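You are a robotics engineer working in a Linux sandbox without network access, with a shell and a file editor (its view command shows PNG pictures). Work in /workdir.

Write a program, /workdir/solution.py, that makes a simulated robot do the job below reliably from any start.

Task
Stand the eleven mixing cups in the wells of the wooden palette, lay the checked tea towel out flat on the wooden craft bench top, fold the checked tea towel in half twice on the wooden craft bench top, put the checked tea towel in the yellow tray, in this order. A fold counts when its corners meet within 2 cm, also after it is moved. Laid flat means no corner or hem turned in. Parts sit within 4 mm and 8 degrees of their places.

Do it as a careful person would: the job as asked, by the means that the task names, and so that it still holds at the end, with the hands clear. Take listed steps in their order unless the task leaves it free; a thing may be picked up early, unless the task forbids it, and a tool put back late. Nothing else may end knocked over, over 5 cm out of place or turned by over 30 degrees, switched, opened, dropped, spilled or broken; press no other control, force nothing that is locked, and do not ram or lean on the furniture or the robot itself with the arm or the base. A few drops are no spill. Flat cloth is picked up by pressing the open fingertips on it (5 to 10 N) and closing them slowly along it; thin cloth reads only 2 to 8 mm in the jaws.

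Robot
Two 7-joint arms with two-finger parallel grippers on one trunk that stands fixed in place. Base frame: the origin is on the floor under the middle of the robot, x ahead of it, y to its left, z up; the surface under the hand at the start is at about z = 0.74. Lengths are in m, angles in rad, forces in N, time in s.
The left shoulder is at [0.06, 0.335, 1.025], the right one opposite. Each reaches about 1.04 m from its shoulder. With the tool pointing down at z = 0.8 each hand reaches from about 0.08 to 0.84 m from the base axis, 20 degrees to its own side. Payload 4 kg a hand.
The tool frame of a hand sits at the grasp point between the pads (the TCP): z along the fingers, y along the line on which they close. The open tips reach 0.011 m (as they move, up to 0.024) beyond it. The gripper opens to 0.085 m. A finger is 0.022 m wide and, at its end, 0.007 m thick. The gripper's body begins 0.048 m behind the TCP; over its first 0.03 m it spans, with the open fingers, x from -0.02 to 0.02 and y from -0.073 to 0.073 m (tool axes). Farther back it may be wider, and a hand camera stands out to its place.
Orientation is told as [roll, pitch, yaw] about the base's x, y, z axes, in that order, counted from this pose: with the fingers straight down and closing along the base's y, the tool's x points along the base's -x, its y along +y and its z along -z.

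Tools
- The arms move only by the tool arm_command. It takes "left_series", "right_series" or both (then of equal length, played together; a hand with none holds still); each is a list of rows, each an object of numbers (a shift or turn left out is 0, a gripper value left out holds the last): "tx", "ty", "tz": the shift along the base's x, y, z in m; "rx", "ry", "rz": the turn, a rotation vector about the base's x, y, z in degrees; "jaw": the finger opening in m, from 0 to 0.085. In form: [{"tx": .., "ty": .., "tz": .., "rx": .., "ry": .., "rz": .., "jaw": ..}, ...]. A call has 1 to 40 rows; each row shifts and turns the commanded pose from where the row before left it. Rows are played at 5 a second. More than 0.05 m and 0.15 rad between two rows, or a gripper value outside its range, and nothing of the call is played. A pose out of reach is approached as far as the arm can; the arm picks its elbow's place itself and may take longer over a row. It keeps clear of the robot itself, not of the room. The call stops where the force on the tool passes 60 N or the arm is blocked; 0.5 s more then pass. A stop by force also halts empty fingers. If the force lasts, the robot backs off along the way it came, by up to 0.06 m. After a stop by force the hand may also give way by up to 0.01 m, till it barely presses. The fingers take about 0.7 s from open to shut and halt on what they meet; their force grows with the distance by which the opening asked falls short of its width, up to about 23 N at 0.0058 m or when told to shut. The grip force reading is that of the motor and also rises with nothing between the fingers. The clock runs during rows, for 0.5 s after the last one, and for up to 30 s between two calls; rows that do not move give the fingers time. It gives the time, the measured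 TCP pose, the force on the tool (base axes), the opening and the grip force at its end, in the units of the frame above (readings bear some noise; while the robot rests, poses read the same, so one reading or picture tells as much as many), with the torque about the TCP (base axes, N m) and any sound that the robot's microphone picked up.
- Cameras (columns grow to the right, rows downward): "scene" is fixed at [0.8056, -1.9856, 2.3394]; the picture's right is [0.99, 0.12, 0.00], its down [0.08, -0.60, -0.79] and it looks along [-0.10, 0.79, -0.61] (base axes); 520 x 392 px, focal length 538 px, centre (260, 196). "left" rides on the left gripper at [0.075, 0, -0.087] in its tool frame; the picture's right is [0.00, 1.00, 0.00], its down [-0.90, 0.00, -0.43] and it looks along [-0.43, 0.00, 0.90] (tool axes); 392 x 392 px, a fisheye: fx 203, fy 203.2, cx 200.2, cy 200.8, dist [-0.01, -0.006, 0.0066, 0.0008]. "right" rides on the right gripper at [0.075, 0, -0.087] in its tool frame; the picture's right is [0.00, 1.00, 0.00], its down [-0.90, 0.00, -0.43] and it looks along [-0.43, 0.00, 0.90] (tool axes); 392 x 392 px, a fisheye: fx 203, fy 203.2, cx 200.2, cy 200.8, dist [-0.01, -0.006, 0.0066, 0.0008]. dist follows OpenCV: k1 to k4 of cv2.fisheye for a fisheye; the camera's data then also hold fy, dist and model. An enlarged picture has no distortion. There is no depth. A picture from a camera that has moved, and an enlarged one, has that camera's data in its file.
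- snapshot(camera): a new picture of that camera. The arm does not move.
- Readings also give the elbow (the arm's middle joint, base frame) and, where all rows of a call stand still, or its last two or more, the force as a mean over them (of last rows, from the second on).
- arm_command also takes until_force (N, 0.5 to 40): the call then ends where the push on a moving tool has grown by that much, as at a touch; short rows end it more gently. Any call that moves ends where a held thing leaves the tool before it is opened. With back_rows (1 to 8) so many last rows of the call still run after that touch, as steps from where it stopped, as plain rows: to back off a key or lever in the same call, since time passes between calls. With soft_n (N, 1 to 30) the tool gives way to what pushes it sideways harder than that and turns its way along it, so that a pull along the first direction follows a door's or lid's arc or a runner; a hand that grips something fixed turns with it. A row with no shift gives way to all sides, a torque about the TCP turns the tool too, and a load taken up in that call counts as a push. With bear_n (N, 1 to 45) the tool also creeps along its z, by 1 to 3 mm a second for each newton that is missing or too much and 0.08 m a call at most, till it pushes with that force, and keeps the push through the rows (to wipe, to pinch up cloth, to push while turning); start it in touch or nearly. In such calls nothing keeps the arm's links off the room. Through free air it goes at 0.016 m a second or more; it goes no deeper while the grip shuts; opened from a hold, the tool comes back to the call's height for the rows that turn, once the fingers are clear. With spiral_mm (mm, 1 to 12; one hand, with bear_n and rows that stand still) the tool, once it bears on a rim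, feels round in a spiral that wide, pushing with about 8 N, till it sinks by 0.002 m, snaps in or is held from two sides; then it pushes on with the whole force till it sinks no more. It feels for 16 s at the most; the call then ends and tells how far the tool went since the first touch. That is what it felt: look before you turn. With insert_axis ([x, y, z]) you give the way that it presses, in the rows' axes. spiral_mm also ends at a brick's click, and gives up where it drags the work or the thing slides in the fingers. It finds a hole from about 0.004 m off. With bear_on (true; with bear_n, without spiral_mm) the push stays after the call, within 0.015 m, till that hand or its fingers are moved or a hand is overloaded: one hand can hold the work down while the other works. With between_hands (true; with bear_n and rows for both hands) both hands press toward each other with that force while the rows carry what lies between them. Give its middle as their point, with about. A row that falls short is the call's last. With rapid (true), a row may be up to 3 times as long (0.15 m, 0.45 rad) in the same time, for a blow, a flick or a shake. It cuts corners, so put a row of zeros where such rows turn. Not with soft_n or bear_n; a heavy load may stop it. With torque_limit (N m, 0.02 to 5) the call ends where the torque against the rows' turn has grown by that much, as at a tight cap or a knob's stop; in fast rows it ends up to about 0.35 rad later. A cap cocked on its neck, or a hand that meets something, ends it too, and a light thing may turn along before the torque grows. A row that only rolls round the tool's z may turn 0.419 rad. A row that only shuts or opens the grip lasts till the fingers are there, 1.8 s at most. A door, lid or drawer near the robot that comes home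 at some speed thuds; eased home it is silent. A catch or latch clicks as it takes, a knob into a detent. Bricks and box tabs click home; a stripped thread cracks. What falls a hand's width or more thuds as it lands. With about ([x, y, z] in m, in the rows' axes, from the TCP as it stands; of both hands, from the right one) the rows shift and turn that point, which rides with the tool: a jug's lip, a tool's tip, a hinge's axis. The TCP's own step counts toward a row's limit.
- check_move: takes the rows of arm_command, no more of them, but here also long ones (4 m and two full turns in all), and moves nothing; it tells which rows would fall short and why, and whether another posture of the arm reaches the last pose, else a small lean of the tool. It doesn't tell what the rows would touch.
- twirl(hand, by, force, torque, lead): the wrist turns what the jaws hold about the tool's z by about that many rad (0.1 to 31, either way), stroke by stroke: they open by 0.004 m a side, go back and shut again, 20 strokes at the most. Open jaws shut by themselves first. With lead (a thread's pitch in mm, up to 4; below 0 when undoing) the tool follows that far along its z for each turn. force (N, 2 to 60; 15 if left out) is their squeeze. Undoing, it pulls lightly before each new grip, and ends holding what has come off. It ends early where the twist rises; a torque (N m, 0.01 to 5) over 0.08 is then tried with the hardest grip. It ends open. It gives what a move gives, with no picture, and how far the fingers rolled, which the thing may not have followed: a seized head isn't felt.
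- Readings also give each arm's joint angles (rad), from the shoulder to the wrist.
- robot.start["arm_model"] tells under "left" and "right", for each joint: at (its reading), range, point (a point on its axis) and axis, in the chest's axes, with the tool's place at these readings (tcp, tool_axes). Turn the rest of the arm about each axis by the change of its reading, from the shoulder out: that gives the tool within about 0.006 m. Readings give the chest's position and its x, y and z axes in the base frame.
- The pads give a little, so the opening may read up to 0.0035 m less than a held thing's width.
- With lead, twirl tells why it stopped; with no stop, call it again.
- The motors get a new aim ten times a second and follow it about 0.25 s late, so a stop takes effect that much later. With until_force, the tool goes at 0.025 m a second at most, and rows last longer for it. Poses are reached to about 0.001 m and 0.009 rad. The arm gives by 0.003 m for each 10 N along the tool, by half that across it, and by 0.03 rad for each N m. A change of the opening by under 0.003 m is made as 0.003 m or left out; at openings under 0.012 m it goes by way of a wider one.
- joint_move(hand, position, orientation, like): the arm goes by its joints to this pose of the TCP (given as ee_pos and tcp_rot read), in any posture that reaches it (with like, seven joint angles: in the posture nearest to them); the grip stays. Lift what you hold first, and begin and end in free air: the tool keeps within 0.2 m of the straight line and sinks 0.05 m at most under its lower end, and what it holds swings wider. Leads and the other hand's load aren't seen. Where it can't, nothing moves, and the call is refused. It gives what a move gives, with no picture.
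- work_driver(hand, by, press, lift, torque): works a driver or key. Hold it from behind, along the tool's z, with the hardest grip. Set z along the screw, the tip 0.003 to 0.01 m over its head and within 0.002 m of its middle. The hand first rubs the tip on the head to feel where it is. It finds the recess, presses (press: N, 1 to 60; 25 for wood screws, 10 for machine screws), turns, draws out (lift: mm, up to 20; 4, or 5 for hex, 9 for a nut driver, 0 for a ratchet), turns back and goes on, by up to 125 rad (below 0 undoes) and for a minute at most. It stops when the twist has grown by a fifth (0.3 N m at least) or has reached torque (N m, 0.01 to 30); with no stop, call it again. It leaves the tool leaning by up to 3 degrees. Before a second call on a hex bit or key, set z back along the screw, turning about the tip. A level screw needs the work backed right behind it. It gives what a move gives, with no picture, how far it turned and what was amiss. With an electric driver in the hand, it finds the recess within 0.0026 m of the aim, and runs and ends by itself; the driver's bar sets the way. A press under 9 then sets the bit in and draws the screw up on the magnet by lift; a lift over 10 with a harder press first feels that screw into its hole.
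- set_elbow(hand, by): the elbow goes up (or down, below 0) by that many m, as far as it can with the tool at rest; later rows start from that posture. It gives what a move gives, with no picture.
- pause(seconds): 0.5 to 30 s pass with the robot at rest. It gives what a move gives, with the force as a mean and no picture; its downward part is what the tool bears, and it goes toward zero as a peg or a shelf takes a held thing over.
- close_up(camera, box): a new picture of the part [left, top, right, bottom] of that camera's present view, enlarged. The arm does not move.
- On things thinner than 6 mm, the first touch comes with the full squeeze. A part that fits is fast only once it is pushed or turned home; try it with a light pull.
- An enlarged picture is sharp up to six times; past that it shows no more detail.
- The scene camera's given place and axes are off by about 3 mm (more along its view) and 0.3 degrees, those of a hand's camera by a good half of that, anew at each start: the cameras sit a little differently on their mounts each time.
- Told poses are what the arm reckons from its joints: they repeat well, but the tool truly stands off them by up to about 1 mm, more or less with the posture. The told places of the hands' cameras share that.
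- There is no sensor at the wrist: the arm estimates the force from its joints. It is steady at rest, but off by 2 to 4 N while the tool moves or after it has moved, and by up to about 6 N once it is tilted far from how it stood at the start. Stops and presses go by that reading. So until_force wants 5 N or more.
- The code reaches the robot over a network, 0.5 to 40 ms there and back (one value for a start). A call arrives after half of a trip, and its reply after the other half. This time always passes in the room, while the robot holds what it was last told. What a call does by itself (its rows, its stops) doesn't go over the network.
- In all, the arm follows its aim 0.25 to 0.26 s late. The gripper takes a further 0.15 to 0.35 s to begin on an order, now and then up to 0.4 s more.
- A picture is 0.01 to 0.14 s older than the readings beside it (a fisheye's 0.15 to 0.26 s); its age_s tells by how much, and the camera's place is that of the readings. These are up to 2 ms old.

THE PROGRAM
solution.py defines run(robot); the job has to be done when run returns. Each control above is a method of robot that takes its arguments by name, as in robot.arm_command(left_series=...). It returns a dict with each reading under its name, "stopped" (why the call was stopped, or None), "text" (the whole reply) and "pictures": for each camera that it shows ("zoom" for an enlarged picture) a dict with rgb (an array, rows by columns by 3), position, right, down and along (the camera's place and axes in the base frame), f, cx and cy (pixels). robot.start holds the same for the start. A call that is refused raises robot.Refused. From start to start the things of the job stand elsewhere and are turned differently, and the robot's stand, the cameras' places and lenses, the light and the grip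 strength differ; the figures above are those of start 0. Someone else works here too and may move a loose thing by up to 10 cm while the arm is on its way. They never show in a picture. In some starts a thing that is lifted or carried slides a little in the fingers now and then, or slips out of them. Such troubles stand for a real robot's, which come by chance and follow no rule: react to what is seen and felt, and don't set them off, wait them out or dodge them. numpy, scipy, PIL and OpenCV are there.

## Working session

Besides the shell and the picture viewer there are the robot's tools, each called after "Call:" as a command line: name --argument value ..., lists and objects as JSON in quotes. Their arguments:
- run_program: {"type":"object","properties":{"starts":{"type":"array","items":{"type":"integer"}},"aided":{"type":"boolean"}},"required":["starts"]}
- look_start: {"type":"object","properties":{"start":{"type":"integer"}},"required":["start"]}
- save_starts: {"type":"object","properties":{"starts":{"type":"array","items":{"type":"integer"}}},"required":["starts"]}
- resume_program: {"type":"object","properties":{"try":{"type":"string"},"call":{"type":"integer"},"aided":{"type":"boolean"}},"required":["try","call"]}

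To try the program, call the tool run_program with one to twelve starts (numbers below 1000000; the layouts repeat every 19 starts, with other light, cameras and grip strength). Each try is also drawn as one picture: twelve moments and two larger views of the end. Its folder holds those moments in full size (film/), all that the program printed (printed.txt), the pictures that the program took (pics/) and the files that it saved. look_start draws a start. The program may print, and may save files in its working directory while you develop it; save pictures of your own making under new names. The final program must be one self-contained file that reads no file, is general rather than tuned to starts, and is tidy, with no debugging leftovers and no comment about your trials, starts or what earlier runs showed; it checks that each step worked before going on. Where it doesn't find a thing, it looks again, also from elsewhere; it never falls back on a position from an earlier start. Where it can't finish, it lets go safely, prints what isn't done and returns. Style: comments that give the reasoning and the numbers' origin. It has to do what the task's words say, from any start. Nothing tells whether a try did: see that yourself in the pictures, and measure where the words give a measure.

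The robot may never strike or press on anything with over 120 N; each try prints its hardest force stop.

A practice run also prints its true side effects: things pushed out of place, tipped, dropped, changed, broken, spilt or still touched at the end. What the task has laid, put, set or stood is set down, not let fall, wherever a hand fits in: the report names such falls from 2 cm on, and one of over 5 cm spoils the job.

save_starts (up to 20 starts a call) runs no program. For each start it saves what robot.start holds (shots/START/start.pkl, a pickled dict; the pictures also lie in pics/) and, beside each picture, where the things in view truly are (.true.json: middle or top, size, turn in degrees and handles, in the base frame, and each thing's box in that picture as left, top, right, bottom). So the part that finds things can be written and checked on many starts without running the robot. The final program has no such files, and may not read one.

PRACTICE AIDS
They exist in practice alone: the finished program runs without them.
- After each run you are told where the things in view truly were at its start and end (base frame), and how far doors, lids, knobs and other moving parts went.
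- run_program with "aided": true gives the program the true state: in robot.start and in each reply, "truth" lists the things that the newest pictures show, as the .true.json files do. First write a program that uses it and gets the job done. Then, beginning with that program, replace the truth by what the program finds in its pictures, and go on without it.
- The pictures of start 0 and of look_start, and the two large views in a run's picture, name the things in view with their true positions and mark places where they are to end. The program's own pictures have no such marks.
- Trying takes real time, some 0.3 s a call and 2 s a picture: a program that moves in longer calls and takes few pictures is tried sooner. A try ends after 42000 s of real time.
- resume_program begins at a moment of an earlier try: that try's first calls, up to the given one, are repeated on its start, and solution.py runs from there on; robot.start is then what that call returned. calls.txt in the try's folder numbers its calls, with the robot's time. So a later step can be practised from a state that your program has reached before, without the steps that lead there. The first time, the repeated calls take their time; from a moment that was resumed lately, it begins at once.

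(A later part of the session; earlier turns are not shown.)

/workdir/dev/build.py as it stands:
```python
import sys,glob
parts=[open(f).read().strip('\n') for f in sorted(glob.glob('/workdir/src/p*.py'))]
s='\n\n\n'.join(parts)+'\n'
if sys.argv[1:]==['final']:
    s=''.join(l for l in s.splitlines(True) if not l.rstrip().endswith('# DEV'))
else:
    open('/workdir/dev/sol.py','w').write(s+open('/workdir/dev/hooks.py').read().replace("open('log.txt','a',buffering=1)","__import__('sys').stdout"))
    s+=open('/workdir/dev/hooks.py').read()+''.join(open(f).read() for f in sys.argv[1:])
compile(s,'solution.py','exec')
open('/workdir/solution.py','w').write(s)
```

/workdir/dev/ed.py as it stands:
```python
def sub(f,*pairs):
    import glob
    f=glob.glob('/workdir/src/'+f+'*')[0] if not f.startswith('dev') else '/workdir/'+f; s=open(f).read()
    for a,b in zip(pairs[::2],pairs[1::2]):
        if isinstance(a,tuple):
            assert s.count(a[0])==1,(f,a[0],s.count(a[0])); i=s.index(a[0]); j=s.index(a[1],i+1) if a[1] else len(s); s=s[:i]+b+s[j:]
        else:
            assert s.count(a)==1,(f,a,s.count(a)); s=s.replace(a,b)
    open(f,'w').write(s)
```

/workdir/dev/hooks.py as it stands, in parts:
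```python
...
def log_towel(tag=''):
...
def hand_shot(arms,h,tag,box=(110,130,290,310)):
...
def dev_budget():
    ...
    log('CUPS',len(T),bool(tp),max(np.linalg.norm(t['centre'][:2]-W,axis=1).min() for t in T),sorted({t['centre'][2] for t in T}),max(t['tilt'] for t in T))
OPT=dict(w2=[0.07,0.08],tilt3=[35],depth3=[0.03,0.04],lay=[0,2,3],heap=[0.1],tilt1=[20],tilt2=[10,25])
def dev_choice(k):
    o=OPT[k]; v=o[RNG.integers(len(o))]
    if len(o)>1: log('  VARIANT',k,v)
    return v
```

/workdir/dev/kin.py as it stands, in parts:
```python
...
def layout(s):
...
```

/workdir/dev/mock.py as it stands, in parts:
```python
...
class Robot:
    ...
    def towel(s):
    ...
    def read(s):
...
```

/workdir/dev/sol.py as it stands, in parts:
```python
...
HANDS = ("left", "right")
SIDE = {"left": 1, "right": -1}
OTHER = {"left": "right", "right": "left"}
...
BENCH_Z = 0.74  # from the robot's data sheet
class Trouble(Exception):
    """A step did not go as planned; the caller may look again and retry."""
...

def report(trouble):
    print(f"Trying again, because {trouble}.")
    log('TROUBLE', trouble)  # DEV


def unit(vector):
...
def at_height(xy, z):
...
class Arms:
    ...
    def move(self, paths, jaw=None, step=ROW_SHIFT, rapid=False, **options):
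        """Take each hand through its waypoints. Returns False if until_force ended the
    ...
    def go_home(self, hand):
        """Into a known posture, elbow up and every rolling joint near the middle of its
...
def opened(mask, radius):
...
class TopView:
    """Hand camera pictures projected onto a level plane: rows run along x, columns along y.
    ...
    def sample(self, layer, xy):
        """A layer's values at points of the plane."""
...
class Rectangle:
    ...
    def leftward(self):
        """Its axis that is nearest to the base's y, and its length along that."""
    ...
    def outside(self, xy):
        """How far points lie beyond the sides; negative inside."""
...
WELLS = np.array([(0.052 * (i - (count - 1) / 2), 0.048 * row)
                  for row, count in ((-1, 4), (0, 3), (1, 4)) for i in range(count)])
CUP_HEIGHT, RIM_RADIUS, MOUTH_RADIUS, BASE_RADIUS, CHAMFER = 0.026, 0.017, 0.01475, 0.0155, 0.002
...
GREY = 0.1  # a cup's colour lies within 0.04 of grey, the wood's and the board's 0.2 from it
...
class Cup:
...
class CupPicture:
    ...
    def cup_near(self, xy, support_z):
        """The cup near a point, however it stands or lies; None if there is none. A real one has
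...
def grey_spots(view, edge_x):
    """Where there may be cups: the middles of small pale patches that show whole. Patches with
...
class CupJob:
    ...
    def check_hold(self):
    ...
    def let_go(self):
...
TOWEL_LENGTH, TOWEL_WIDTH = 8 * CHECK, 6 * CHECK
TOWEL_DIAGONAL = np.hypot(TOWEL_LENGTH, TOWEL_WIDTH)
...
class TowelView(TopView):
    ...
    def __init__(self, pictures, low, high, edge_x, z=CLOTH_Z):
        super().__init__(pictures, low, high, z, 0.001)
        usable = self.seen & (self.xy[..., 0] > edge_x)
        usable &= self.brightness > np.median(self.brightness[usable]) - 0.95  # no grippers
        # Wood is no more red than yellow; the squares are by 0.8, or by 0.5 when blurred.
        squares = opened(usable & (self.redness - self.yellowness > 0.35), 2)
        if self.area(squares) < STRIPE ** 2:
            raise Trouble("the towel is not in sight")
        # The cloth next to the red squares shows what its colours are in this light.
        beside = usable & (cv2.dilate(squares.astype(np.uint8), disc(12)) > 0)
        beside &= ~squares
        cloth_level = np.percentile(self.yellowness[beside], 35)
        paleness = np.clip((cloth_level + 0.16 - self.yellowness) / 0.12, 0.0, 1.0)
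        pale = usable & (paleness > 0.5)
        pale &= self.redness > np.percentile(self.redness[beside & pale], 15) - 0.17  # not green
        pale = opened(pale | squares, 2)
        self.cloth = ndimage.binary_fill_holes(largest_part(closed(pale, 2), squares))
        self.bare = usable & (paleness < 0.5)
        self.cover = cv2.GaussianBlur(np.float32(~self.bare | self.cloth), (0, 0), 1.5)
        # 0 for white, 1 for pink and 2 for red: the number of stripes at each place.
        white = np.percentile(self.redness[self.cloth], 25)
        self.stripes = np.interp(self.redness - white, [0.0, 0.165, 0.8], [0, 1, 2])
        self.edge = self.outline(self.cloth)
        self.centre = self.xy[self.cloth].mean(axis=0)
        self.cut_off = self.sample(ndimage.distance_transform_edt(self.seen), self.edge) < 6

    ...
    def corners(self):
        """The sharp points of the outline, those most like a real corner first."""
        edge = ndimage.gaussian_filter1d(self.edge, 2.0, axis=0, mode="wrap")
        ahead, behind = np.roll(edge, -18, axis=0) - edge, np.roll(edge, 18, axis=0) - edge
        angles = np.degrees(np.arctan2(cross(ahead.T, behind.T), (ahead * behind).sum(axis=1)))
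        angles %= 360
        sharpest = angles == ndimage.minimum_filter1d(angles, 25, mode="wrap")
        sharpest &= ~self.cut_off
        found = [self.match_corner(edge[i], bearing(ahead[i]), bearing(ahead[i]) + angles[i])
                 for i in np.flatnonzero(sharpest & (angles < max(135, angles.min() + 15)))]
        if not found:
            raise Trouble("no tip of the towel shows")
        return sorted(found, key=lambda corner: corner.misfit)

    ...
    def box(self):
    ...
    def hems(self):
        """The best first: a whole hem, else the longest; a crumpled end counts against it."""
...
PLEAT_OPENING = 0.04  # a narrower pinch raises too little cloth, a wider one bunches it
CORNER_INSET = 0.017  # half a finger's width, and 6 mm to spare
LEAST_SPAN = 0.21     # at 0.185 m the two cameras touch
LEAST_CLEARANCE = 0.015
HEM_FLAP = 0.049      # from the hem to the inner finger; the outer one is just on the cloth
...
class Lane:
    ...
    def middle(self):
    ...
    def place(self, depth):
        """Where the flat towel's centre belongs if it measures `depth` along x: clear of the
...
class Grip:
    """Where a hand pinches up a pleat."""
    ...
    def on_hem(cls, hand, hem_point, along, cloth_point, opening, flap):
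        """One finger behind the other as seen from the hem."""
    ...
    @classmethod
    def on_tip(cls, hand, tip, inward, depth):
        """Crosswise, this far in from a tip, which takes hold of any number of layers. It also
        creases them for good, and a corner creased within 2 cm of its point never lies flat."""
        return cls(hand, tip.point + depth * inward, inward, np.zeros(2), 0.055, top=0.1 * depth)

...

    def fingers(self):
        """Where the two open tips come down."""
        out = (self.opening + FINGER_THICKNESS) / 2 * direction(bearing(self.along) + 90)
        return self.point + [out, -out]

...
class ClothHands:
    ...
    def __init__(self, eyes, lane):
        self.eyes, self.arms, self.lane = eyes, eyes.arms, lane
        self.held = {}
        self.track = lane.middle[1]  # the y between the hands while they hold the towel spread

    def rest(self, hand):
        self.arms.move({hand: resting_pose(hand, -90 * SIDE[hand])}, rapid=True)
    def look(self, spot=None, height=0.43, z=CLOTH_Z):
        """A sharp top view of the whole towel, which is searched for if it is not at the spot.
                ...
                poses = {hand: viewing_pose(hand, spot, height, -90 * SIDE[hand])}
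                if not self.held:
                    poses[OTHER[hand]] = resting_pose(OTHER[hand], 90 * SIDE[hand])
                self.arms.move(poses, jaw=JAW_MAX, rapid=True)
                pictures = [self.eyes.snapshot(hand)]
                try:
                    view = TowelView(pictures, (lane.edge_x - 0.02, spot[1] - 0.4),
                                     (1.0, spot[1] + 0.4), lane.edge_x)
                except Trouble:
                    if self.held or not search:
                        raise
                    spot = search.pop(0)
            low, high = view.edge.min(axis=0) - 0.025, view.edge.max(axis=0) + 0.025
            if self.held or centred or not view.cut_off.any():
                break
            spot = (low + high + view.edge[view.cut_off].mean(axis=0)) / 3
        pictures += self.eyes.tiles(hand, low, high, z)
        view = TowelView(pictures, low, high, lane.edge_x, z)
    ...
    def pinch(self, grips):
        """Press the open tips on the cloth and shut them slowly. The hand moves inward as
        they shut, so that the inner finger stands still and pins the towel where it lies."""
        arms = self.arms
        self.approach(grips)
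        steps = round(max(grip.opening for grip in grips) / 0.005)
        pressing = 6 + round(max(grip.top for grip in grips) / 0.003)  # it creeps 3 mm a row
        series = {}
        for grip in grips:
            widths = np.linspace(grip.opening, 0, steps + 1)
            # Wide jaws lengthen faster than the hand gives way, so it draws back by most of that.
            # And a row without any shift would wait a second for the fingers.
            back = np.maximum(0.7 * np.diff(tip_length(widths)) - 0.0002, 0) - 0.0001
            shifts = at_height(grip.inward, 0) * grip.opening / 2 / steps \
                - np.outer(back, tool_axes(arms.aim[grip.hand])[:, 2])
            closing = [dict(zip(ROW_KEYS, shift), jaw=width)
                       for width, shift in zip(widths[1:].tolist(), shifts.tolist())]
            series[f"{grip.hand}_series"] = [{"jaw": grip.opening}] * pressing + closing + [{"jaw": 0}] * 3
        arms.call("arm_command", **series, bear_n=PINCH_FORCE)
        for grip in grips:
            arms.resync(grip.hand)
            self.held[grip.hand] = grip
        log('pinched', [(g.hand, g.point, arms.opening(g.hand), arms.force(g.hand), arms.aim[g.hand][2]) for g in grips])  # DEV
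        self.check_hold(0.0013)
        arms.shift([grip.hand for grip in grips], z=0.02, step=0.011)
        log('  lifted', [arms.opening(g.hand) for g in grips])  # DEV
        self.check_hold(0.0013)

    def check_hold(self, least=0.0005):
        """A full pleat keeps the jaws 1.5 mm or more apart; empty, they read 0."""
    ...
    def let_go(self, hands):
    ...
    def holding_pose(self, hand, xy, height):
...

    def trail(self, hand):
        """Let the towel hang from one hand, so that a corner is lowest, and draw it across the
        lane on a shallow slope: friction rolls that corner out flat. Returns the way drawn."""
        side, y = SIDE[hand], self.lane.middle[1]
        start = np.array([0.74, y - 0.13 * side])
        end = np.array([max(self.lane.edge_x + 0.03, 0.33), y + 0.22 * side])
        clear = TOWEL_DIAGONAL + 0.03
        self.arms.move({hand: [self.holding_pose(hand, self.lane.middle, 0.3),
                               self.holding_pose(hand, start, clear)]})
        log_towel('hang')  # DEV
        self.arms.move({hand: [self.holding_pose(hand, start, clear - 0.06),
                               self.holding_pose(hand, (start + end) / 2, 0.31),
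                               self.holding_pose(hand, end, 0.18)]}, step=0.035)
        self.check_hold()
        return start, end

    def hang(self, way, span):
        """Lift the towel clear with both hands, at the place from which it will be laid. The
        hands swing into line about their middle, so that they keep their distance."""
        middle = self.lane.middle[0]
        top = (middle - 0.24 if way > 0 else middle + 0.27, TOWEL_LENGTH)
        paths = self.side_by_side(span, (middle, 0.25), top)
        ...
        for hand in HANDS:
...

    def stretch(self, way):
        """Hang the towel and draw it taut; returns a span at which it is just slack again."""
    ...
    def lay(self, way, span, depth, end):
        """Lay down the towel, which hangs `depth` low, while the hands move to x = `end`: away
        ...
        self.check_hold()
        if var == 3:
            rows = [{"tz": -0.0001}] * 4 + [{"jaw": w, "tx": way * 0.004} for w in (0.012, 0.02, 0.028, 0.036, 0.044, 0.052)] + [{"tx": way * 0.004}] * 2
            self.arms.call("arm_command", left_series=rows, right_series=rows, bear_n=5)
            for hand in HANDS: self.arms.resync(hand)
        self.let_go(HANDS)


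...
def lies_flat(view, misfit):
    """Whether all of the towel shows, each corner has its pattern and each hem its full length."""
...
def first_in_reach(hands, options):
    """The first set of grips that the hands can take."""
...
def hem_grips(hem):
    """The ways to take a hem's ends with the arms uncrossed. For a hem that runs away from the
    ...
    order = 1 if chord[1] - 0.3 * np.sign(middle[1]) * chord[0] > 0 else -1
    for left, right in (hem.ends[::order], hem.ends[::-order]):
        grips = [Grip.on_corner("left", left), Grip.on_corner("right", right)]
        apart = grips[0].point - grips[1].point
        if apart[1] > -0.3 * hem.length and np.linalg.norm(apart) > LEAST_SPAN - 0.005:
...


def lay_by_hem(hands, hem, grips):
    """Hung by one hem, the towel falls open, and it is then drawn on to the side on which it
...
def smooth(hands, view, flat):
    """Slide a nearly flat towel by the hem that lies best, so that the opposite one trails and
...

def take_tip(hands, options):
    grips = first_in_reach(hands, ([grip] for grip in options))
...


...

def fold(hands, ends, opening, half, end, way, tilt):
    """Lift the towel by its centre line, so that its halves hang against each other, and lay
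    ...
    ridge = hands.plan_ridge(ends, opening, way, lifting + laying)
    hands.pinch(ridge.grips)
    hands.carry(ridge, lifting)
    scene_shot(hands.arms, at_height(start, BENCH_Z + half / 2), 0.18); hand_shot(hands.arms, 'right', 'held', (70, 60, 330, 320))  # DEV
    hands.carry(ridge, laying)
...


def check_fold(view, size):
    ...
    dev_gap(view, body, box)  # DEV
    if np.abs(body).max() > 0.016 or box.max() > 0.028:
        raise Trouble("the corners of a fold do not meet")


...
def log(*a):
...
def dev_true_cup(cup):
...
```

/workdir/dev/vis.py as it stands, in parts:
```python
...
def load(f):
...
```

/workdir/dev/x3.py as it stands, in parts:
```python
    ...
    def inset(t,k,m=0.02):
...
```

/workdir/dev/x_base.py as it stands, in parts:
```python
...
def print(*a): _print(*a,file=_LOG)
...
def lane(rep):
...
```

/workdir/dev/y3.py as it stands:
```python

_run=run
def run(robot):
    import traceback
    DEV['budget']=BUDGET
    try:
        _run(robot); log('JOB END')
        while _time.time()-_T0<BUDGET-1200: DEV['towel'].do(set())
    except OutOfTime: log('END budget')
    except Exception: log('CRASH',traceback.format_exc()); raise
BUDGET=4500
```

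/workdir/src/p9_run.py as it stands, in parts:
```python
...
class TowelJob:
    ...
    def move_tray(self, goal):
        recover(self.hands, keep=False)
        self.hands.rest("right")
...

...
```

View /workdir/view/m.jpg

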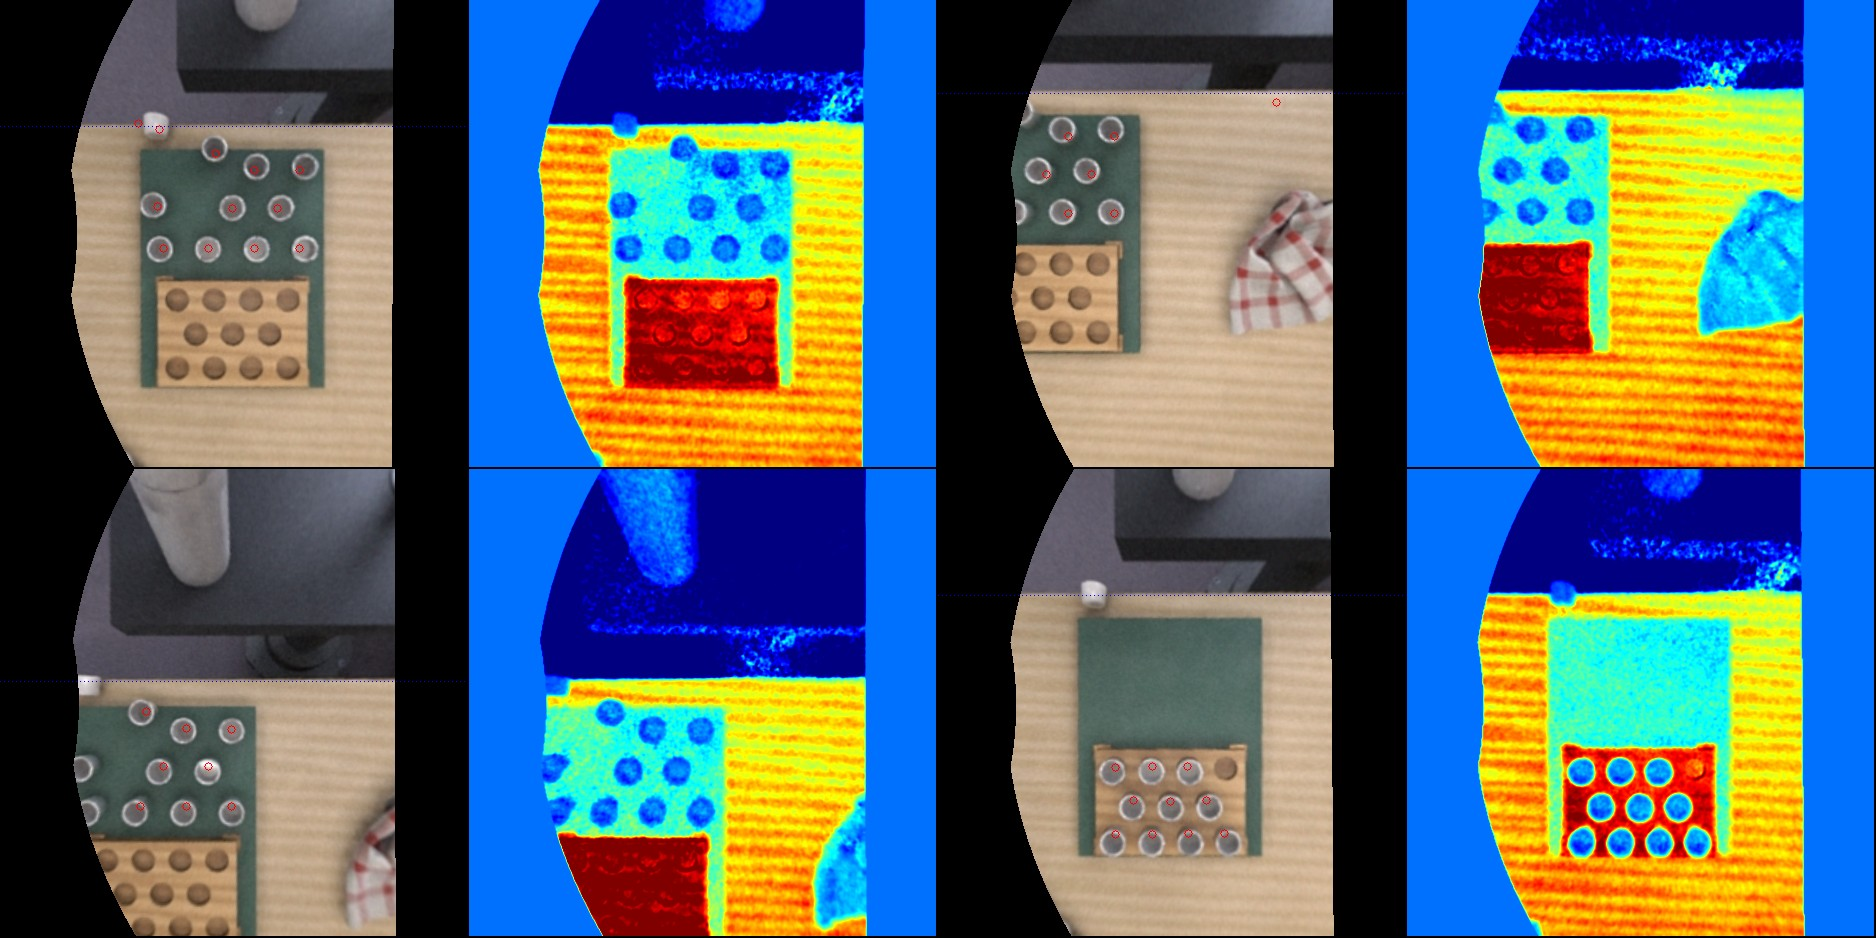

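```bash
cd /workdir; grep -n "fit \[ 0.2[4-7].* -0.[45][6-9]\|fit \[ 0.2[4-7].* -0.5[01]" runs/026_start588/log.txt | cut -c1-180 | head -12; grep -n "^\[18[5-9]\|^\[19[0-2]" runs/026_start588/log.txt | cut -c1-200; grep "^\[56[0-9]\|^\[57[0-3]" runs/026_start588/log.txt | cut -c1-250
python3 - <<'EOF'
import glob,re,numpy as np
from collections import Counter
take=[];al=[]
for f in glob.glob('/workdir/runs/0[12]6_*/log.txt'):
    L=open(f).read().split('\n')
    for i,l in enumerate(L):
        if ' fit [' in l:
            v=float(l.split()[-1]); t=float(re.search(r'tilt=([\d.e-]+)',l)[1])
            if ' take ' in L[i+1]: take.append((v,round(t),f[-14:-8]))
            elif '588' not in f and v<1.2: al.append((v,round(t),f[-12:-8],l[l.index('fit')+4:l.index('Cup')]))
print(sorted(take)[:30]); print(sorted(al))
EOF
```

```text
106:[188 227s 845r]     fit [ 0.502 -0.352] Cup(centre=array([ 0.5004, -0.3523,  0.7662]), tilt=1.5603449298410812, towards=8.421386470791493) 1.42
107:[188 227s 845r]   seated [ 0.0007 -0.0001]
108:[188 227s 845r]   ERR [-0.5  0.7  0. ] 0 0
109:[191 233s 868r]     fit [ 0.679 -0.659] Cup(centre=array([ 0.6876, -0.6459,  0.748 ]), tilt=75.0467391008954, towards=36.6106172873032) 0.52
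110:[191 233s 868r] TROUBLE a cup is no longer where it was seen
[560 662s 2856r]     fit [ 0.685 -0.566] Cup(centre=array([ 0.7017, -0.5742,  0.7604]), tilt=112.06526223264608, towards=15.342708100508542) 0.3
[560 662s 2856r] survey 12 8
[563 677s 2873r]     fit [ 0.595 -0.454] Cup(centre=array([ 0.5955, -0.4546,  0.7673]), tilt=1.0185960941002117, towards=29.426420140913343) 1.39
[563 677s 2873r] take CupGrip(cup=Cup(centre=array([ 0.5962, -0.4551,  0.769 ]), tilt=0.0, towards=0.0), heading=-45, lean=0, righted=0.0)
[563 677s 2873r]   ERR [0.2 1.9 0. ] 0 0
[566 683s 2891r]   holds 0.032
[569 687s 2914r]   inserted [-0.0014 -0.0003  0.0004  0.0915 -0.115   0.229 ] [-3.  -0.1  0.1]
[573 691s 2928r]     fit [ 0.598 -0.456] Cup(centre=array([ 0.5942, -0.4553,  0.7642]), tilt=4.477514170887415, towards=-33.64340701813716) 1.43
[573 691s 2928r] TROUBLE a cup did not go into its well
[(0.8, 89, 'art346'), (0.82, 89, 'art570'), (0.83, 89, 'art513'), (0.84, 89, 'art574'), (0.85, 89, 'art372'), (0.85, 89, 'art581'), (0.86, 88, 'art472'), (0.87, 87, 'art311'), (0.88, 89, 'art311'), (0.92, 89, 'art512'), (1.14, 88, 'art513'), (1.17, 88, 'art570'), (1.25, 1, 'art472'), (1.25, 1, 'art472'), (1.25, 1, 'art472'), (1.25, 21, 'art311'), (1.26, 1, 'art472'), (1.27, 1, 'art472'), (1.27, 4, 'art573'), (1.28, 1, 'art472'), (1.28, 1, 'art472'), (1.28, 33, 'art573'), (1.28, 90, 'art311'), (1.29, 1, 'art412'), (1.29, 87, 'art580'), (1.29, 89, 'art581'), (1.3, 1, 'art472'), (1.3, 1, 'art472'), (1.3, 1, 'art513'), (1.3, 1, 'art587')]
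[(0.0, 66, 't412', '[ 0.195 -0.55 ] '), (0.0, 66, 't452', '[ 0.342 -0.653] '), (0.0, 66, 't452', '[ 0.343 -0.651] '), (0.0, 82, 't346', '[ 0.342 -0.344] '), (0.0, 85, 't372', '[ 0.292 -0.653] '), (0.0, 95, 't512', '[ 0.437 -0.247] '), (0.0, 110, 't452', '[ 0.349 -0.454] '), (0.0, 180, 't512', '[ 0.344 -0.247] '), (0.27, 85, 't452', '[ 0.342 -0.631] '), (0.28, 67, 't346', '[ 0.346 -0.378] '), (0.28, 85, 't346', '[ 0.346 -0.484] '), (0.3, 67, 't452', '[ 0.348 -0.624] '), (0.31, 66, 't452', '[ 0.346 -0.555] '), (0.31, 66, 't452', '[ 0.348 -0.558] '), (0.35, 111, 't452', '[ 0.348 -0.604] '), (0.36, 67, 't346', '[ 0.346 -0.371] '), (0.36, 109, 't452', '[ 0.348 -0.626] '), (0.36, 110, 't346', '[ 0.346 -0.432] '), (0.36, 110, 't452', '[ 0.346 -0.598] '), (0.36, 110, 't452', '[ 0.348 -0.581] '), (0.36, 111, 't452', '[ 0.348 -0.577] '), (0.37, 110, 't346', '[ 0.343 -0.431] '), (0.38, 109, 't346', '[ 0.346 -0.406] '), (0.38, 109, 't346', '[ 0.346 -0.458] '), (0.38, 109, 't346', '[ 0.346 -0.459] '), (0.38, 110, 't346', '[ 0.346 -0.494] '), (0.38, 110, 't452', '[ 0.342 -0.55 ] '), (0.54, 82, 't346', '[ 0.345 -0.351] '), (0.64, 91, 't432', '[ 0.31  -0.263] '), (0.68, 90, 't492', '[ 0.308 -0.215] '), (0.69, 74, 't346', '[ 0.342 -0.319] '), (0.7, 93, 't587', '[ 0.308 -0.213] '), (0.73, 91, 't580', '[ 0.479 -0.314] '), (0.74, 89, 't452', '[ 0.582 -0.313] '), (0.74, 89, 't583', '[ 0.431 -0.26 ] '), (0.75, 90, 't412', '[ 0.432 -0.261] '), (0.77, 90, 't392', '[ 0.524 -0.211] '), (0.78, 89, 't585', '[ 0.584 -0.312] '), (0.78, 89, 't585', '[ 0.586 -0.312] '), (0.79, 87, 't311', '[ 0.348 -0.265] '), (0.79, 87, 't311', '[ 0.349 -0.264] '), (0.8, 88, 't513', '[ 0.587 -0.159] '), (0.8, 88, 't513', '[ 0.588 -0.16 ] '), (0.8, 88, 't570', '[ 0.587 -0.158] '), (0.8, 88, 't576', '[ 0.461 -0.496] '),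 (0.84, 90, 't570', '[ 0.355 -0.297] '), (0.85, 87, 't311', '[ 0.303 -0.48 ] '), (0.85, 88, 't311', '[ 0.304 -0.479] '), (0.85, 89, 't513', '[ 0.355 -0.297] '), (0.85, 90, 't346', '[ 0.356 -0.295] '), (0.85, 90, 't513', '[ 0.355 -0.297] '), (0.86, 88, 't311', '[ 0.303 -0.481] '), (0.86, 89, 't574', '[ 0.357 -0.296] '), (0.86, 89, 't581', '[ 0.304 -0.445] '), (0.86, 90, 't311', '[ 0.307 -0.385] '), (0.86, 90, 't311', '[ 0.307 -0.385] '), (0.86, 90, 't311', '[ 0.308 -0.385] '), (0.87, 89, 't372', '[ 0.305 -0.445] '), (0.88, 88, 't472', '[ 0.207 -0.33 ] '), (0.88, 88, 't472', '[ 0.209 -0.331] '), (0.9, 90, 't512', '[ 0.256 -0.487] '), (0.93, 27, 't311', '[ 0.6   -0.377] '), (1.09, 3, 't513', '[ 0.608 -0.303] '), (1.09, 8, 't432', '[ 0.373 -0.432] '), (1.1, 9, 't513', '[ 0.518 -0.336] '), (1.11, 2, 't412', '[ 0.558 -0.348] '), (1.12, 9, 't513', '[ 0.532 -0.364] '), (1.13, 1, 't472', '[ 0.32  -0.554] '), (1.13, 7, 't578', '[ 0.537 -0.467] '), (1.14, 3, 't570', '[ 0.608 -0.248] '), (1.14, 9, 't570', '[ 0.608 -0.303] '), (1.15, 18, 't570', '[ 0.609 -0.356] '), (1.15, 23, 't513', '[ 0.607 -0.358] '), (1.16, 0, 't578', '[ 0.542 -0.355] '), (1.16, 3, 't311', '[ 0.552 -0.455] '), (1.17, 1, 't587', '[ 0.438 -0.248] '), (1.17, 2, 't472', '[ 0.458 -0.404] '), (1.17, 3, 't412', '[ 0.559 -0.348] '), (1.17, 3, 't513', '[ 0.475 -0.33 ] '), (1.17, 4, 't412', '[ 0.381 -0.397] '), (1.17, 9, 't570', '[ 0.608 -0.303] '), (1.18, 3, 't587', '[ 0.508 -0.355] '), (1.18, 9, 't570', '[ 0.609 -0.302] '), (1.18, 13, 't570', '[ 0.608 -0.248] '), (1.18, 14, 't472', '[ 0.323 -0.552] '), (1.18, 18, 't472', '[ 0.458 -0.403] '), (1.18, 22, 't570', '[ 0.609 -0.304] '), (1.19, 3, 't472', '[ 0.459 -0.404] '), (1.19, 6, 't452', '[ 0.532 -0.448] '), (1.19, 7, 't472', '[ 0.382 -0.397] '), (1.19, 9, 't570', '[ 0.61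  -0.358] '), (1.19, 18, 't570', '[ 0.609 -0.302] ')]
```

```bash
cd /workdir; cat > /tmp/e.py <<'EOF'
import sys; sys.path.insert(0,'/workdir/dev')
from ed import sub
sub('p4',
 ('    def cup_near(self, xy, support_z):','        guesses = [Cup.resting'),
 '''    def cup_near(self, xy, support_z):
        """The cup near a point, however it stands or lies; None if there is none. A real one has
        a likeness of 1.1 or more if its mouth shows, and else of 0.8, or 0.65 from afar."""
''',
 'return cup if likeness > 0.6 else None',
 'return cup if likeness > (0.6 if self.picture["position"][2] > support_z + 0.25 else 0.7) else None',
 ('    red in them belong to the towel, and the floor','    labels, count = ndimage.label(opened(pale'),
 '''    red in them belong to the towel. Beyond the bench's edge, only what outshines the floor counts."""
    inside = view.xy[..., 0] - edge_x
    beyond = view.seen & (inside > -0.025) & (inside < 0.003)
    if beyond.any():
        beyond &= view.brightness > np.median(view.brightness[beyond]) + 0.3
    pale = view.seen & (view.yellowness < GREY) & (view.redness > -GREY) & ((inside >= 0.003) | beyond)
''')
sub('p5',
 '        self.cups = []  # all that are known and not in the hand\n',
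 '        self.cups = []  # all that are known and not in the hand\n        self.mistaken = 0  # how many proved not to be there, on a close look\n',
 '        if cup is None:\n            return None\n        eye,','        if cup is None or cup.centre[0] < self.edge_x - 0.003:\n            return None\n        eye,',
 'if upright and abs(rim[2] - CUP_HEIGHT - support_z) <','if upright and rim[2] - CUP_HEIGHT - support_z <',
 '            if len(self.cups) >= len(WELLS):\n','            if len(self.cups) >= len(WELLS) + self.mistaken or self.seated == len(WELLS):\n',
 "log('survey', len(self.cups), sum(map(self.is_seated, self.cups)))","log('survey', len(self.cups), self.seated)",
 '    def look_at(self, xy):','''    @property
    def seated(self):
        return sum(map(self.is_seated, self.cups))

    def look_at(self, xy):''',
 ('    def take(self, cup):','        self.cups = [other for'),'''    def aim_at(self, cup):
        """Look from just above the grip until the cup is seen where the hand aims. Returns the
        grip, or None if no cup is there."""
''',
 '                raise Trouble("a cup is no longer where it was seen")\n','                return None\n',
 "        log('take', grip); dev_true_cup(cup)  # DEV\n","        return grip\n\n    def take(self, grip):\n        log('take', grip); dev_true_cup(grip.cup)  # DEV\n",
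 "        self.check_hold()\n        return grip\n","        self.check_hold()\n",
 ('            grip = self.take(min(loose','            free = [well'),'''            grip = self.aim_at(min(loose, key=lambda cup: self.palette.outside(cup.centre)
                                   + (self.board.outside(cup.centre) > 0)))
            if grip is None:
                log('MISTAKEN')  # DEV
                self.mistaken += 1
                continue
            self.take(grip)
''',
 '            if not loose:\n','            if not loose or self.seated == len(WELLS):\n',
 'if sum(map(self.is_seated, self.cups)) == len(WELLS):','if self.seated == len(WELLS):',
 '{sum(map(self.is_seated, self.cups))}','{self.seated}')
EOF
python3 /tmp/e.py; python3 dev/build.py dev/y3.py
cat > dev/t_spots.py <<'EOF'
import sys,pickle,glob; sys.path.insert(0,'/workdir/dev')
from sol import *
for d_ in sorted(glob.glob('/workdir/runs/0[12]6_*')):
  o=[]
  for f in sorted(glob.glob(d_+'/*survey*'))[:8]:
    d=pickle.load(open(f,'rb')); p=d['pictures'][0]; spot=np.array(p['position'][:2])
    v=TopView([p],spot-0.35,spot+0.35,BENCH_Z,0.0015); S=np.reshape(grey_spots(v,d['edge_x']),(-1,2))
    T=np.array([t['centre'][:2] for t in d['truth'] if 'mixing' in t['name']]).reshape(-1,2)
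    T=T[v.sample(ndimage.distance_transform_edt(v.seen),T)>25] if len(T) else T
    if len(T) and len(S):
        D=np.linalg.norm(S[:,None]-T,axis=-1); o.append((len(T),int((D.min(0)>0.016).sum()),int((D.min(1)>0.016).sum())))
    else: o.append((len(T),len(T),len(S)))
  print(d_[-12:],o)
EOF
python3 dev/t_spots.py
```

```text
016_start311 [(11, 0, 0), (11, 0, 0), (11, 0, 0), (11, 0, 0), (11, 0, 0)]
016_start331 [(11, 0, 0), (11, 0, 0), (11, 0, 0)]
016_start346 [(11, 0, 0), (11, 0, 0)]
016_start372 [(11, 0, 0), (11, 0, 0), (11, 0, 0)]
016_start392 [(11, 0, 0), (11, 0, 0), (11, 0, 0)]
016_start412 [(11, 0, 0), (11, 0, 0), (11, 0, 0)]
016_start432 [(11, 0, 0), (11, 0, 0), (11, 0, 0), (11, 0, 0)]
016_start452 [(11, 0, 0), (11, 0, 0), (11, 0, 0)]
016_start472 [(11, 0, 0), (11, 0, 0), (11, 0, 0), (11, 0, 0), (11, 0, 0)]
016_start492 [(11, 0, 0), (11, 0, 0), (11, 0, 0), (11, 0, 0)]
016_start512 [(11, 0, 0), (11, 0, 2)]
016_start513 [(11, 0, 0), (11, 0, 0), (11, 0, 0), (11, 0, 0)]
026_start570 [(11, 0, 0), (11, 0, 0), (11, 0, 0), (11, 0, 0), (11, 0, 0), (11, 0, 0)]
026_start572 [(11, 0, 0), (11, 0, 0)]
026_start573 [(11, 0, 0), (11, 0, 0)]
026_start574 [(11, 0, 0), (11, 0, 0), (11, 0, 0)]
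026_start576 [(11, 0, 0), (11, 0, 0)]
026_start578 [(11, 0, 0), (11, 0, 0)]
026_start580 [(11, 0, 0), (11, 0, 0)]
026_start581 [(11, 0, 0), (11, 0, 0), (11, 0, 0)]
026_start583 [(11, 0, 0), (11, 0, 0), (11, 0, 0)]
026_start585 [(11, 0, 0), (11, 0, 0), (11, 0, 0)]
026_start587 [(11, 0, 0), (11, 0, 1)]
026_start588 [(11, 0, 0), (6, 0, 1), (8, 0, 0), (6, 0, 6), (11, 0, 0), (5, 0, 1), (6, 0, 0), (9, 2, 7)]
```

```bash
cd /workdir; cat dev/creases.py; python3 dev/creases.py 016 026 | cut -c1-220 | head -70
```

```text
# which true corners were pinched how near, and the best misfit they showed late in the spreading
import re,sys,glob,numpy as np
from numpy import array
for d in sorted(sum((glob.glob(f'/workdir/runs/{r}_start*') for r in sys.argv[1:]),[])):
    C=None; P=[[] for _ in range(4)]; M=[[] for _ in range(4)]; mode=''; look=None
    for l in open(d+'/log.txt'):
        b=l.split('] ',1)[-1].strip()
        if b.startswith('FLAT') or b.startswith('== fold'): break
        if b.startswith('== '): mode=b
        if b.startswith('look '): look=eval(b[5:b.index(' hems')])
        if b.startswith('TRUE'):
            C=array(eval(b[b.index('[['):b.index(']]')+2])); sh=float(b.split(']]')[1].split()[0])
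            if look is not None and sh>0.95:
                for k in range(4):
                    m=min([x[2] for x in look if np.linalg.norm(C[k,:2]-x[0])<0.03],default=0.5); M[k].append((m,C[k,2]))
            look=None
        if b.startswith('pinched') and C is not None:
            for i,g in enumerate(eval(b[8:])):
                D=np.linalg.norm(C[:,:2]-g[1],axis=1)+(C[:,2]>0.79)
                kind='u' if 'unravel' in mode else ('h' if '[' in mode and eval(mode[mode.index('['):])[i][1] else 't')
                for k in np.flatnonzero(D<0.075): P[k].append(f'{kind}{D[k]*1000:.0f}')
    print(d.split('/')[-1][:3],d.split('start')[-1].ljust(4),' | '.join((('%.2f z%2d '%(M[k][-1][0],round((M[k][-1][1]-0.741)*1000)) if M[k] else '  -      ')+' '.join(P[k][:5])).ljust(28) for k in range(4)))
016 311  0.11 z 0 h33                 | 0.07 z 0 u41 t42             | 0.10 z 0 h33                 | 0.11 z 3 u25 h31            
016 331  0.11 z 0 h35 h32 h33 h34     | 0.16 z 0 u24 t36 h34 h34 h35 | 0.06 z 0 h32                 | 0.38 z18 u19 h18            
016 346  0.10 z 3 h32                 | 0.11 z 0 u40 h31             | 0.06 z 0                     | 0.07 z 5 u31                
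016 372  0.12 z 0 u60 h33 h33         | 0.50 z 0 u37 u42 t24         | 0.16 z 1 u29 u19 t51 t39     | 0.08 z 0 u31 u44 h31 h31    
016 392  0.10 z 0 h34                 | 0.12 z 4 u41 h44             | 0.05 z 0                     | 0.07 z 5 u25                
016 412  0.12 z 0 h33 h34             | 0.19 z 6 u12 t26 t30         | 0.06 z 0                     | 0.09 z 0 u26                
016 432  0.12 z 0 h33 h31 h31 h32     | 0.07 z 0 u41 t36 h32 h33 h32 | 0.09 z 0 h35 h33             | 0.35 z 0 u15 h28 h29        
016 452    -      u41 u43 u36         |   -      u67                 |   -      u26 u39             |   -      u65                
016 472  0.07 z 0                     | 0.12 z 0 u41 h33             | 0.10 z 0 h33 h31             | 0.20 z 0 u20 t43            
016 492  0.13 z 0 h34                 | 0.16 z 1 u42 t42             | 0.05 z 0                     | 0.10 z 9 u20                
016 512  0.10 z 0 h34                 | 0.10 z 2 u38 u41 h62         | 0.08 z 0                     | 0.11 z 6 u34 u43            
016 513  0.13 z 0 h32                 | 0.10 z 1 u32 t36             | 0.08 z 0 u53 h33             | 0.13 z 0 u13 h30            
026 570  0.13 z 0 h33                 | 0.07 z 0 u73 h61             | 0.05 z 0                     | 0.08 z 0 u69                
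026 572    -      u65 u55             |   -                          |   -      u48 u71 u22 u25     |   -      u59                
026 573    -      u63                 |   -      u40                 |   -      u17 u55             |   -      u63 u59            
026 574  0.14 z 0 h33 h31             | 0.13 z 3 u73 t53             | 0.08 z 5 u29                 | 0.10 z 0 h32                
026 576    -      u73 u73 u74         |   -                          |   -      u50 t51             |   -      u40 u31 h34        
026 578  0.11 z 0 h36                 | 0.10 z 0 u61 h28             | 0.07 z 0                     | 0.08 z 1 u48                
026 580    -      u62 h50             |   -      u67 u71 h31         |   -      u70 u50 h42         |   -                         
026 581  0.14 z 0 h35 h33 h35 h34     | 0.14 z 1 u72 t52 h33 h35 h35 | 0.08 z 0 u74 h35             | 0.31 z 0 h30                
026 583    -      u74 u24 u51         |   -      u31 u11             |   -      u42                 |   -      u62 u67            
026 585    -      u62 u50 u22 u66 u18 |   -                          |   -      u34 u59             |   -      u63 u56 u59 u34 u69
026 587    -      u71 u65             |   -      u62 u70 u15         |   -      u48 u28             |   -      u53                
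026 588    -                          |   -                          |   -                          |   -                         
```

```bash
cd /workdir; cat > /tmp/e.py <<'EOF'
import sys; sys.path.insert(0,'/workdir/dev')
from ed import sub
sub('p7',
 "CORNER_INSET = 0.017  # half a finger's width, and 6 mm to spare\n",
 "CORNER_INSET = 0.035  # a corner pinched within 2.5 cm of its point may stay creased for good\n",
 ('    def on_tip(cls, hand, tip, inward, depth):','    def fingers(self):'),
 '''    def on_tip(cls, hand, tip, inward, depth=0.055, opening=0.055):
        """Crosswise, this far in from a tip. Wide open, it takes hold of any number of layers."""
        return cls(hand, tip.point + depth * inward, inward, np.zeros(2), opening, top=0.1 * depth)

    @classmethod
    def on_corner(cls, hand, corner, inset):
        if not corner.real:
            return cls.on_tip(hand, corner, corner.inward, 0.05)
        along, across = corner.hems
        return cls.on_hem(hand, corner.point + inset * along, along, corner.point + across,
                          PLEAT_OPENING, HEM_FLAP)

''',
 "        self.track = lane.middle[1]  # the y between the hands while they hold the towel spread\n",
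 "        self.track = lane.middle[1]  # the y between the hands while they hold the towel spread\n        self.drawn = None  # the way in which it was drawn out, if one hand put it down last\n",
 "        log('  lifted', [arms.opening(g.hand) for g in grips])  # DEV\n        self.check_hold(0.0013)\n",
 "        log('  lifted', [arms.opening(g.hand) for g in grips])  # DEV\n        self.check_hold(0.0013)\n        self.drawn = np.zeros(2)\n",
 ('    def trail(self, hand):','    def hang(self, way, span):'),
 '''    def diagonal(self, hand):
        """The far and the near end of a hand's longest way across the lane."""
        side, y = SIDE[hand], self.lane.middle[1]
        return np.array([[0.74, y - 0.13 * side], [max(self.lane.edge_x + 0.03, 0.33), y + 0.22 * side]])

    def trail(self, hand):
        """Let the towel hang from one hand, so that a corner is lowest, and draw it across the
        lane on a shallow slope: friction rolls that corner out flat. Returns the way drawn."""
        start, end = self.diagonal(hand)
        clear = TOWEL_DIAGONAL + 0.01
        self.arms.move({hand: [self.holding_pose(hand, self.lane.middle, 0.3),
                               self.holding_pose(hand, start, clear)]})
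        log_towel('hang')  # DEV
        self.arms.move({hand: [self.holding_pose(hand, start, clear - 0.06),
                               self.holding_pose(hand, (start + end) / 2, 0.28),
                               self.holding_pose(hand, end, 0.13)]}, step=0.035)
        self.check_hold()
        return start, end

    def put_down(self, hand):
        """Draw the towel out on the bench at its full length, and let go."""
        far, near = self.diagonal(hand)
        self.arms.move({hand: [self.holding_pose(hand, near, 0.34),
                               self.holding_pose(hand, far + 0.1 * (near - far), 0.03)]})
        self.let_go([hand])
        self.drawn = unit(far - near)

''',
 ("        if var == 3:\n","        self.let_go(HANDS)"),"")
sub('p8',
 ("    for left, right in (hem.ends[::order], hem.ends[::-order]):","        apart = grips[0]"),
 '''    # A short stretch ends before the corner, so that its second end needs no inset.
    insets = CORNER_INSET, np.clip(hem.length - CORNER_INSET - LEAST_SPAN, 0, CORNER_INSET)
    for step in (order, -order):
        grips = [Grip.on_corner(*hold) for hold in zip(HANDS, hem.ends[::step], insets[::step])]
''',
 ("def take_tip(hands, options):","def fold(hands, ends"),
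 '''def take_heap(hands, view, misses):
    """By the tip that most likely is a corner, or after a miss by the next best."""
    def merit(tip):
        jut = tip.point - view.centre
        return np.linalg.norm(jut) - 0.15 * tip.misfit - (0 if untouched else jut @ hands.drawn)

    log('== unravel', misses)  # DEV
    # The heap as it was found hides its corners up to 6 cm in from its tips. A narrow pinch
    # takes only the top layer, so that the rest can fall open, but it may miss.
    untouched = hands.drawn is None
    opening = PLEAT_OPENING + 0.015 * (misses % 2)
    if not untouched and not misses: opening = dev_choice('tipw')  # DEV
    options = [[Grip.on_tip(hand, tip, unit(view.centre - tip.point), 0.09 if untouched else 0.05, opening)]
               for tip in sorted(view.corners, key=merit, reverse=True)
               for hand in (HANDS if tip.point[1] > view.centre[1] else HANDS[::-1])]
    grips = first_in_reach(hands, options[misses % 6 // 2 * 2:] + options)
    if not grips:
        raise Trouble("no tip of the towel is within reach")
    hands.rest(OTHER[grips[0].hand])
    hands.pinch(grips)


def unravel(hands):
    """Make the towel in one hand show a hem. Its lowest point is a corner, and stretched
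    between the hand and that corner it drops two more corners, with their hems. If it hangs
    too short for two hands, it is put down, to be taken by that corner next."""
    (first,) = hands.held
    start, end = hands.trail(first)
    try:
        tips = hands.look((start + end) / 2, 0.33).corners
    except OutOfSight:
        tips = []
    tips.sort(key=lambda tip: tip.point @ unit(end - start) - 0.05 * tip.real)
    options = [Grip.on_tip(OTHER[first], tip, tip.inward, 0.055 - 0.01 * tip.real) for tip in tips[:2]]
    grips = first_in_reach(hands, ([grip] for grip in options if np.linalg.norm(
        at_height(grip.point, BENCH_Z) - hands.tip(first)) > LEAST_SPAN))
    if grips:
        hands.pinch(grips)
        hands.track = hands.lane.middle[1]
        hands.lay(1, hands.stretch(1), TOWEL_WIDTH, hands.lane.middle[0] + 0.13)
    else:
        log('== short', len(tips))  # DEV
        hands.rest(OTHER[first])
        hands.put_down(first)


def recover(hands):
    """After a failed step, free the hands. Returns whether the towel had to be put down."""
    for hand in sorted(hands.held, key=hands.arms.opening):
        if hands.arms.opening(hand) < 0.0005 or len(hands.held) == 2 or hands.tip(hand)[2] < BENCH_Z + 0.05:
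            hands.let_go([hand])
    hanging = list(hands.held)
    for hand in hanging:
        hands.rest(OTHER[hand])
        hands.put_down(hand)
    for hand in filter(hands.arms.is_flipped, HANDS):
        log('FLIPPED', hand)  # DEV
        hands.arms.go_home(hand)
    return bool(hanging)


def spread(hands):
    """Get the towel flat and into its place, and return the view of it."""
    misses = slides = 0
    for attempt in range(45):
        try:
            if recover(hands):
                misses = 0
            view = hands.look()
            # The very tip of a corner may keep a crease that no laying takes out.
            flat = lies_flat(view, np.interp(attempt, [8, 16, 30], [0.18, 0.22, 0.35]))
            if flat:
                depth = sum(view.box.size) - view.box.leftward[1]
                if np.linalg.norm(view.centre - hands.lane.place(depth)) < 0.03 or slides > 2:
                    return view
            else: dev_budget()  # DEV
            slides += 1
            if (flat or slides <= 1 + (view.share > 0.97)) and smooth(hands, view, flat):
                continue
            slides = 0
            for hem in view.hems[misses % 3:]:
                grips = first_in_reach(hands, hem_grips(hem))
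                if grips:
                    lay_by_hem(hands, hem, grips)
                    break
            else:
                take_heap(hands, view, misses)
                unravel(hands)
            misses = 0
        except Trouble as trouble:
            report(trouble)
            misses += 1
    raise Trouble("the towel does not lie flat")


''',
 "    hands.pinch(ridge.grips)\n","    hands.pinch(ridge.grips)\n    for h in HANDS * (half < 0.16): hand_shot(hands.arms, h, 'pleat', (120, 130, 280, 290))  # DEV\n",
 "np.abs(body).max() > 0.016 or box.max() > 0.028","np.abs(body).max() > 0.009 or box.max() > 0.017")
sub('p0','def report(trouble):','class OutOfSight(Trouble):\n    """A picture does not show what it was taken for."""\n\n\ndef report(trouble):')
sub('p6','raise Trouble("the towel is not in sight")','raise OutOfSight("the towel is not in sight")','raise Trouble("no tip of the towel shows")','raise OutOfSight("no tip of the towel shows")')
sub('p7','                except Trouble:\n                    if self.held or not search','                except OutOfSight:\n                    if self.held or not search')
s=open('/workdir/src/p9_run.py').read().replace(', keep=False',''); open('/workdir/src/p9_run.py','w').write(s)
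sub('dev/hooks.py',("OPT=dict(","def dev_choice"),"OPT=dict(w2=[0.064,0.07],tilt3=[35],depth3=[0.03,0.04],lay=[0,2],tipw=[0.04,0.055],tilt1=[20],tilt2=[25])\n")
EOF
python3 /tmp/e.py; grep -h "VARIANT depth3" runs/026_*/log.txt; python3 - <<'EOF'
import json,numpy as np,sys
sys.path.insert(0,'/workdir/dev'); import kin
for s in range(19):
    T=kin.layout(s); B=T['cup board']['centre']
    C=[t['centre'] for t in json.load(open(f'/workdir/shots/{s}/pics/000_scene.true.json'))['things'] if 'mixing' in t['name']]
    print(s,np.round(B[:2],2),len(C),[np.round(c[:2],2).tolist() for c in C if c[1]>B[1]+0.135])
EOF
```

```text
[484 651s 4197r]   VARIANT depth3 0.03
[419 575s 4188r]   VARIANT depth3 0.03
0 [ 0.56 -0.33] 11 [[0.59, -0.16]]
1 [ 0.56 -0.43] 11 []
2 [ 0.51 -0.48] 11 []
3 [ 0.56 -0.43] 11 [[0.56, -0.28]]
4 [ 0.56 -0.38] 11 []
5 [ 0.51 -0.43] 11 []
6 [ 0.56 -0.33] 11 []
7 [ 0.51 -0.43] 11 [[0.34, -0.26], [0.47, -0.28]]
8 [ 0.56 -0.48] 11 []
9 [ 0.46 -0.43] 11 []
10 [ 0.56 -0.48] 11 [[0.48, -0.32]]
11 [ 0.51 -0.48] 11 []
12 [ 0.51 -0.38] 11 [[0.52, -0.21]]
13 [ 0.41 -0.43] 11 [[0.43, -0.26]]
14 [ 0.46 -0.43] 11 [[0.31, -0.26]]
15 [ 0.56 -0.48] 11 [[0.59, -0.31]]
16 [ 0.41 -0.43] 11 []
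17 [ 0.46 -0.38] 11 [[0.3, -0.21]]
18 [ 0.46 -0.38] 11 []
```

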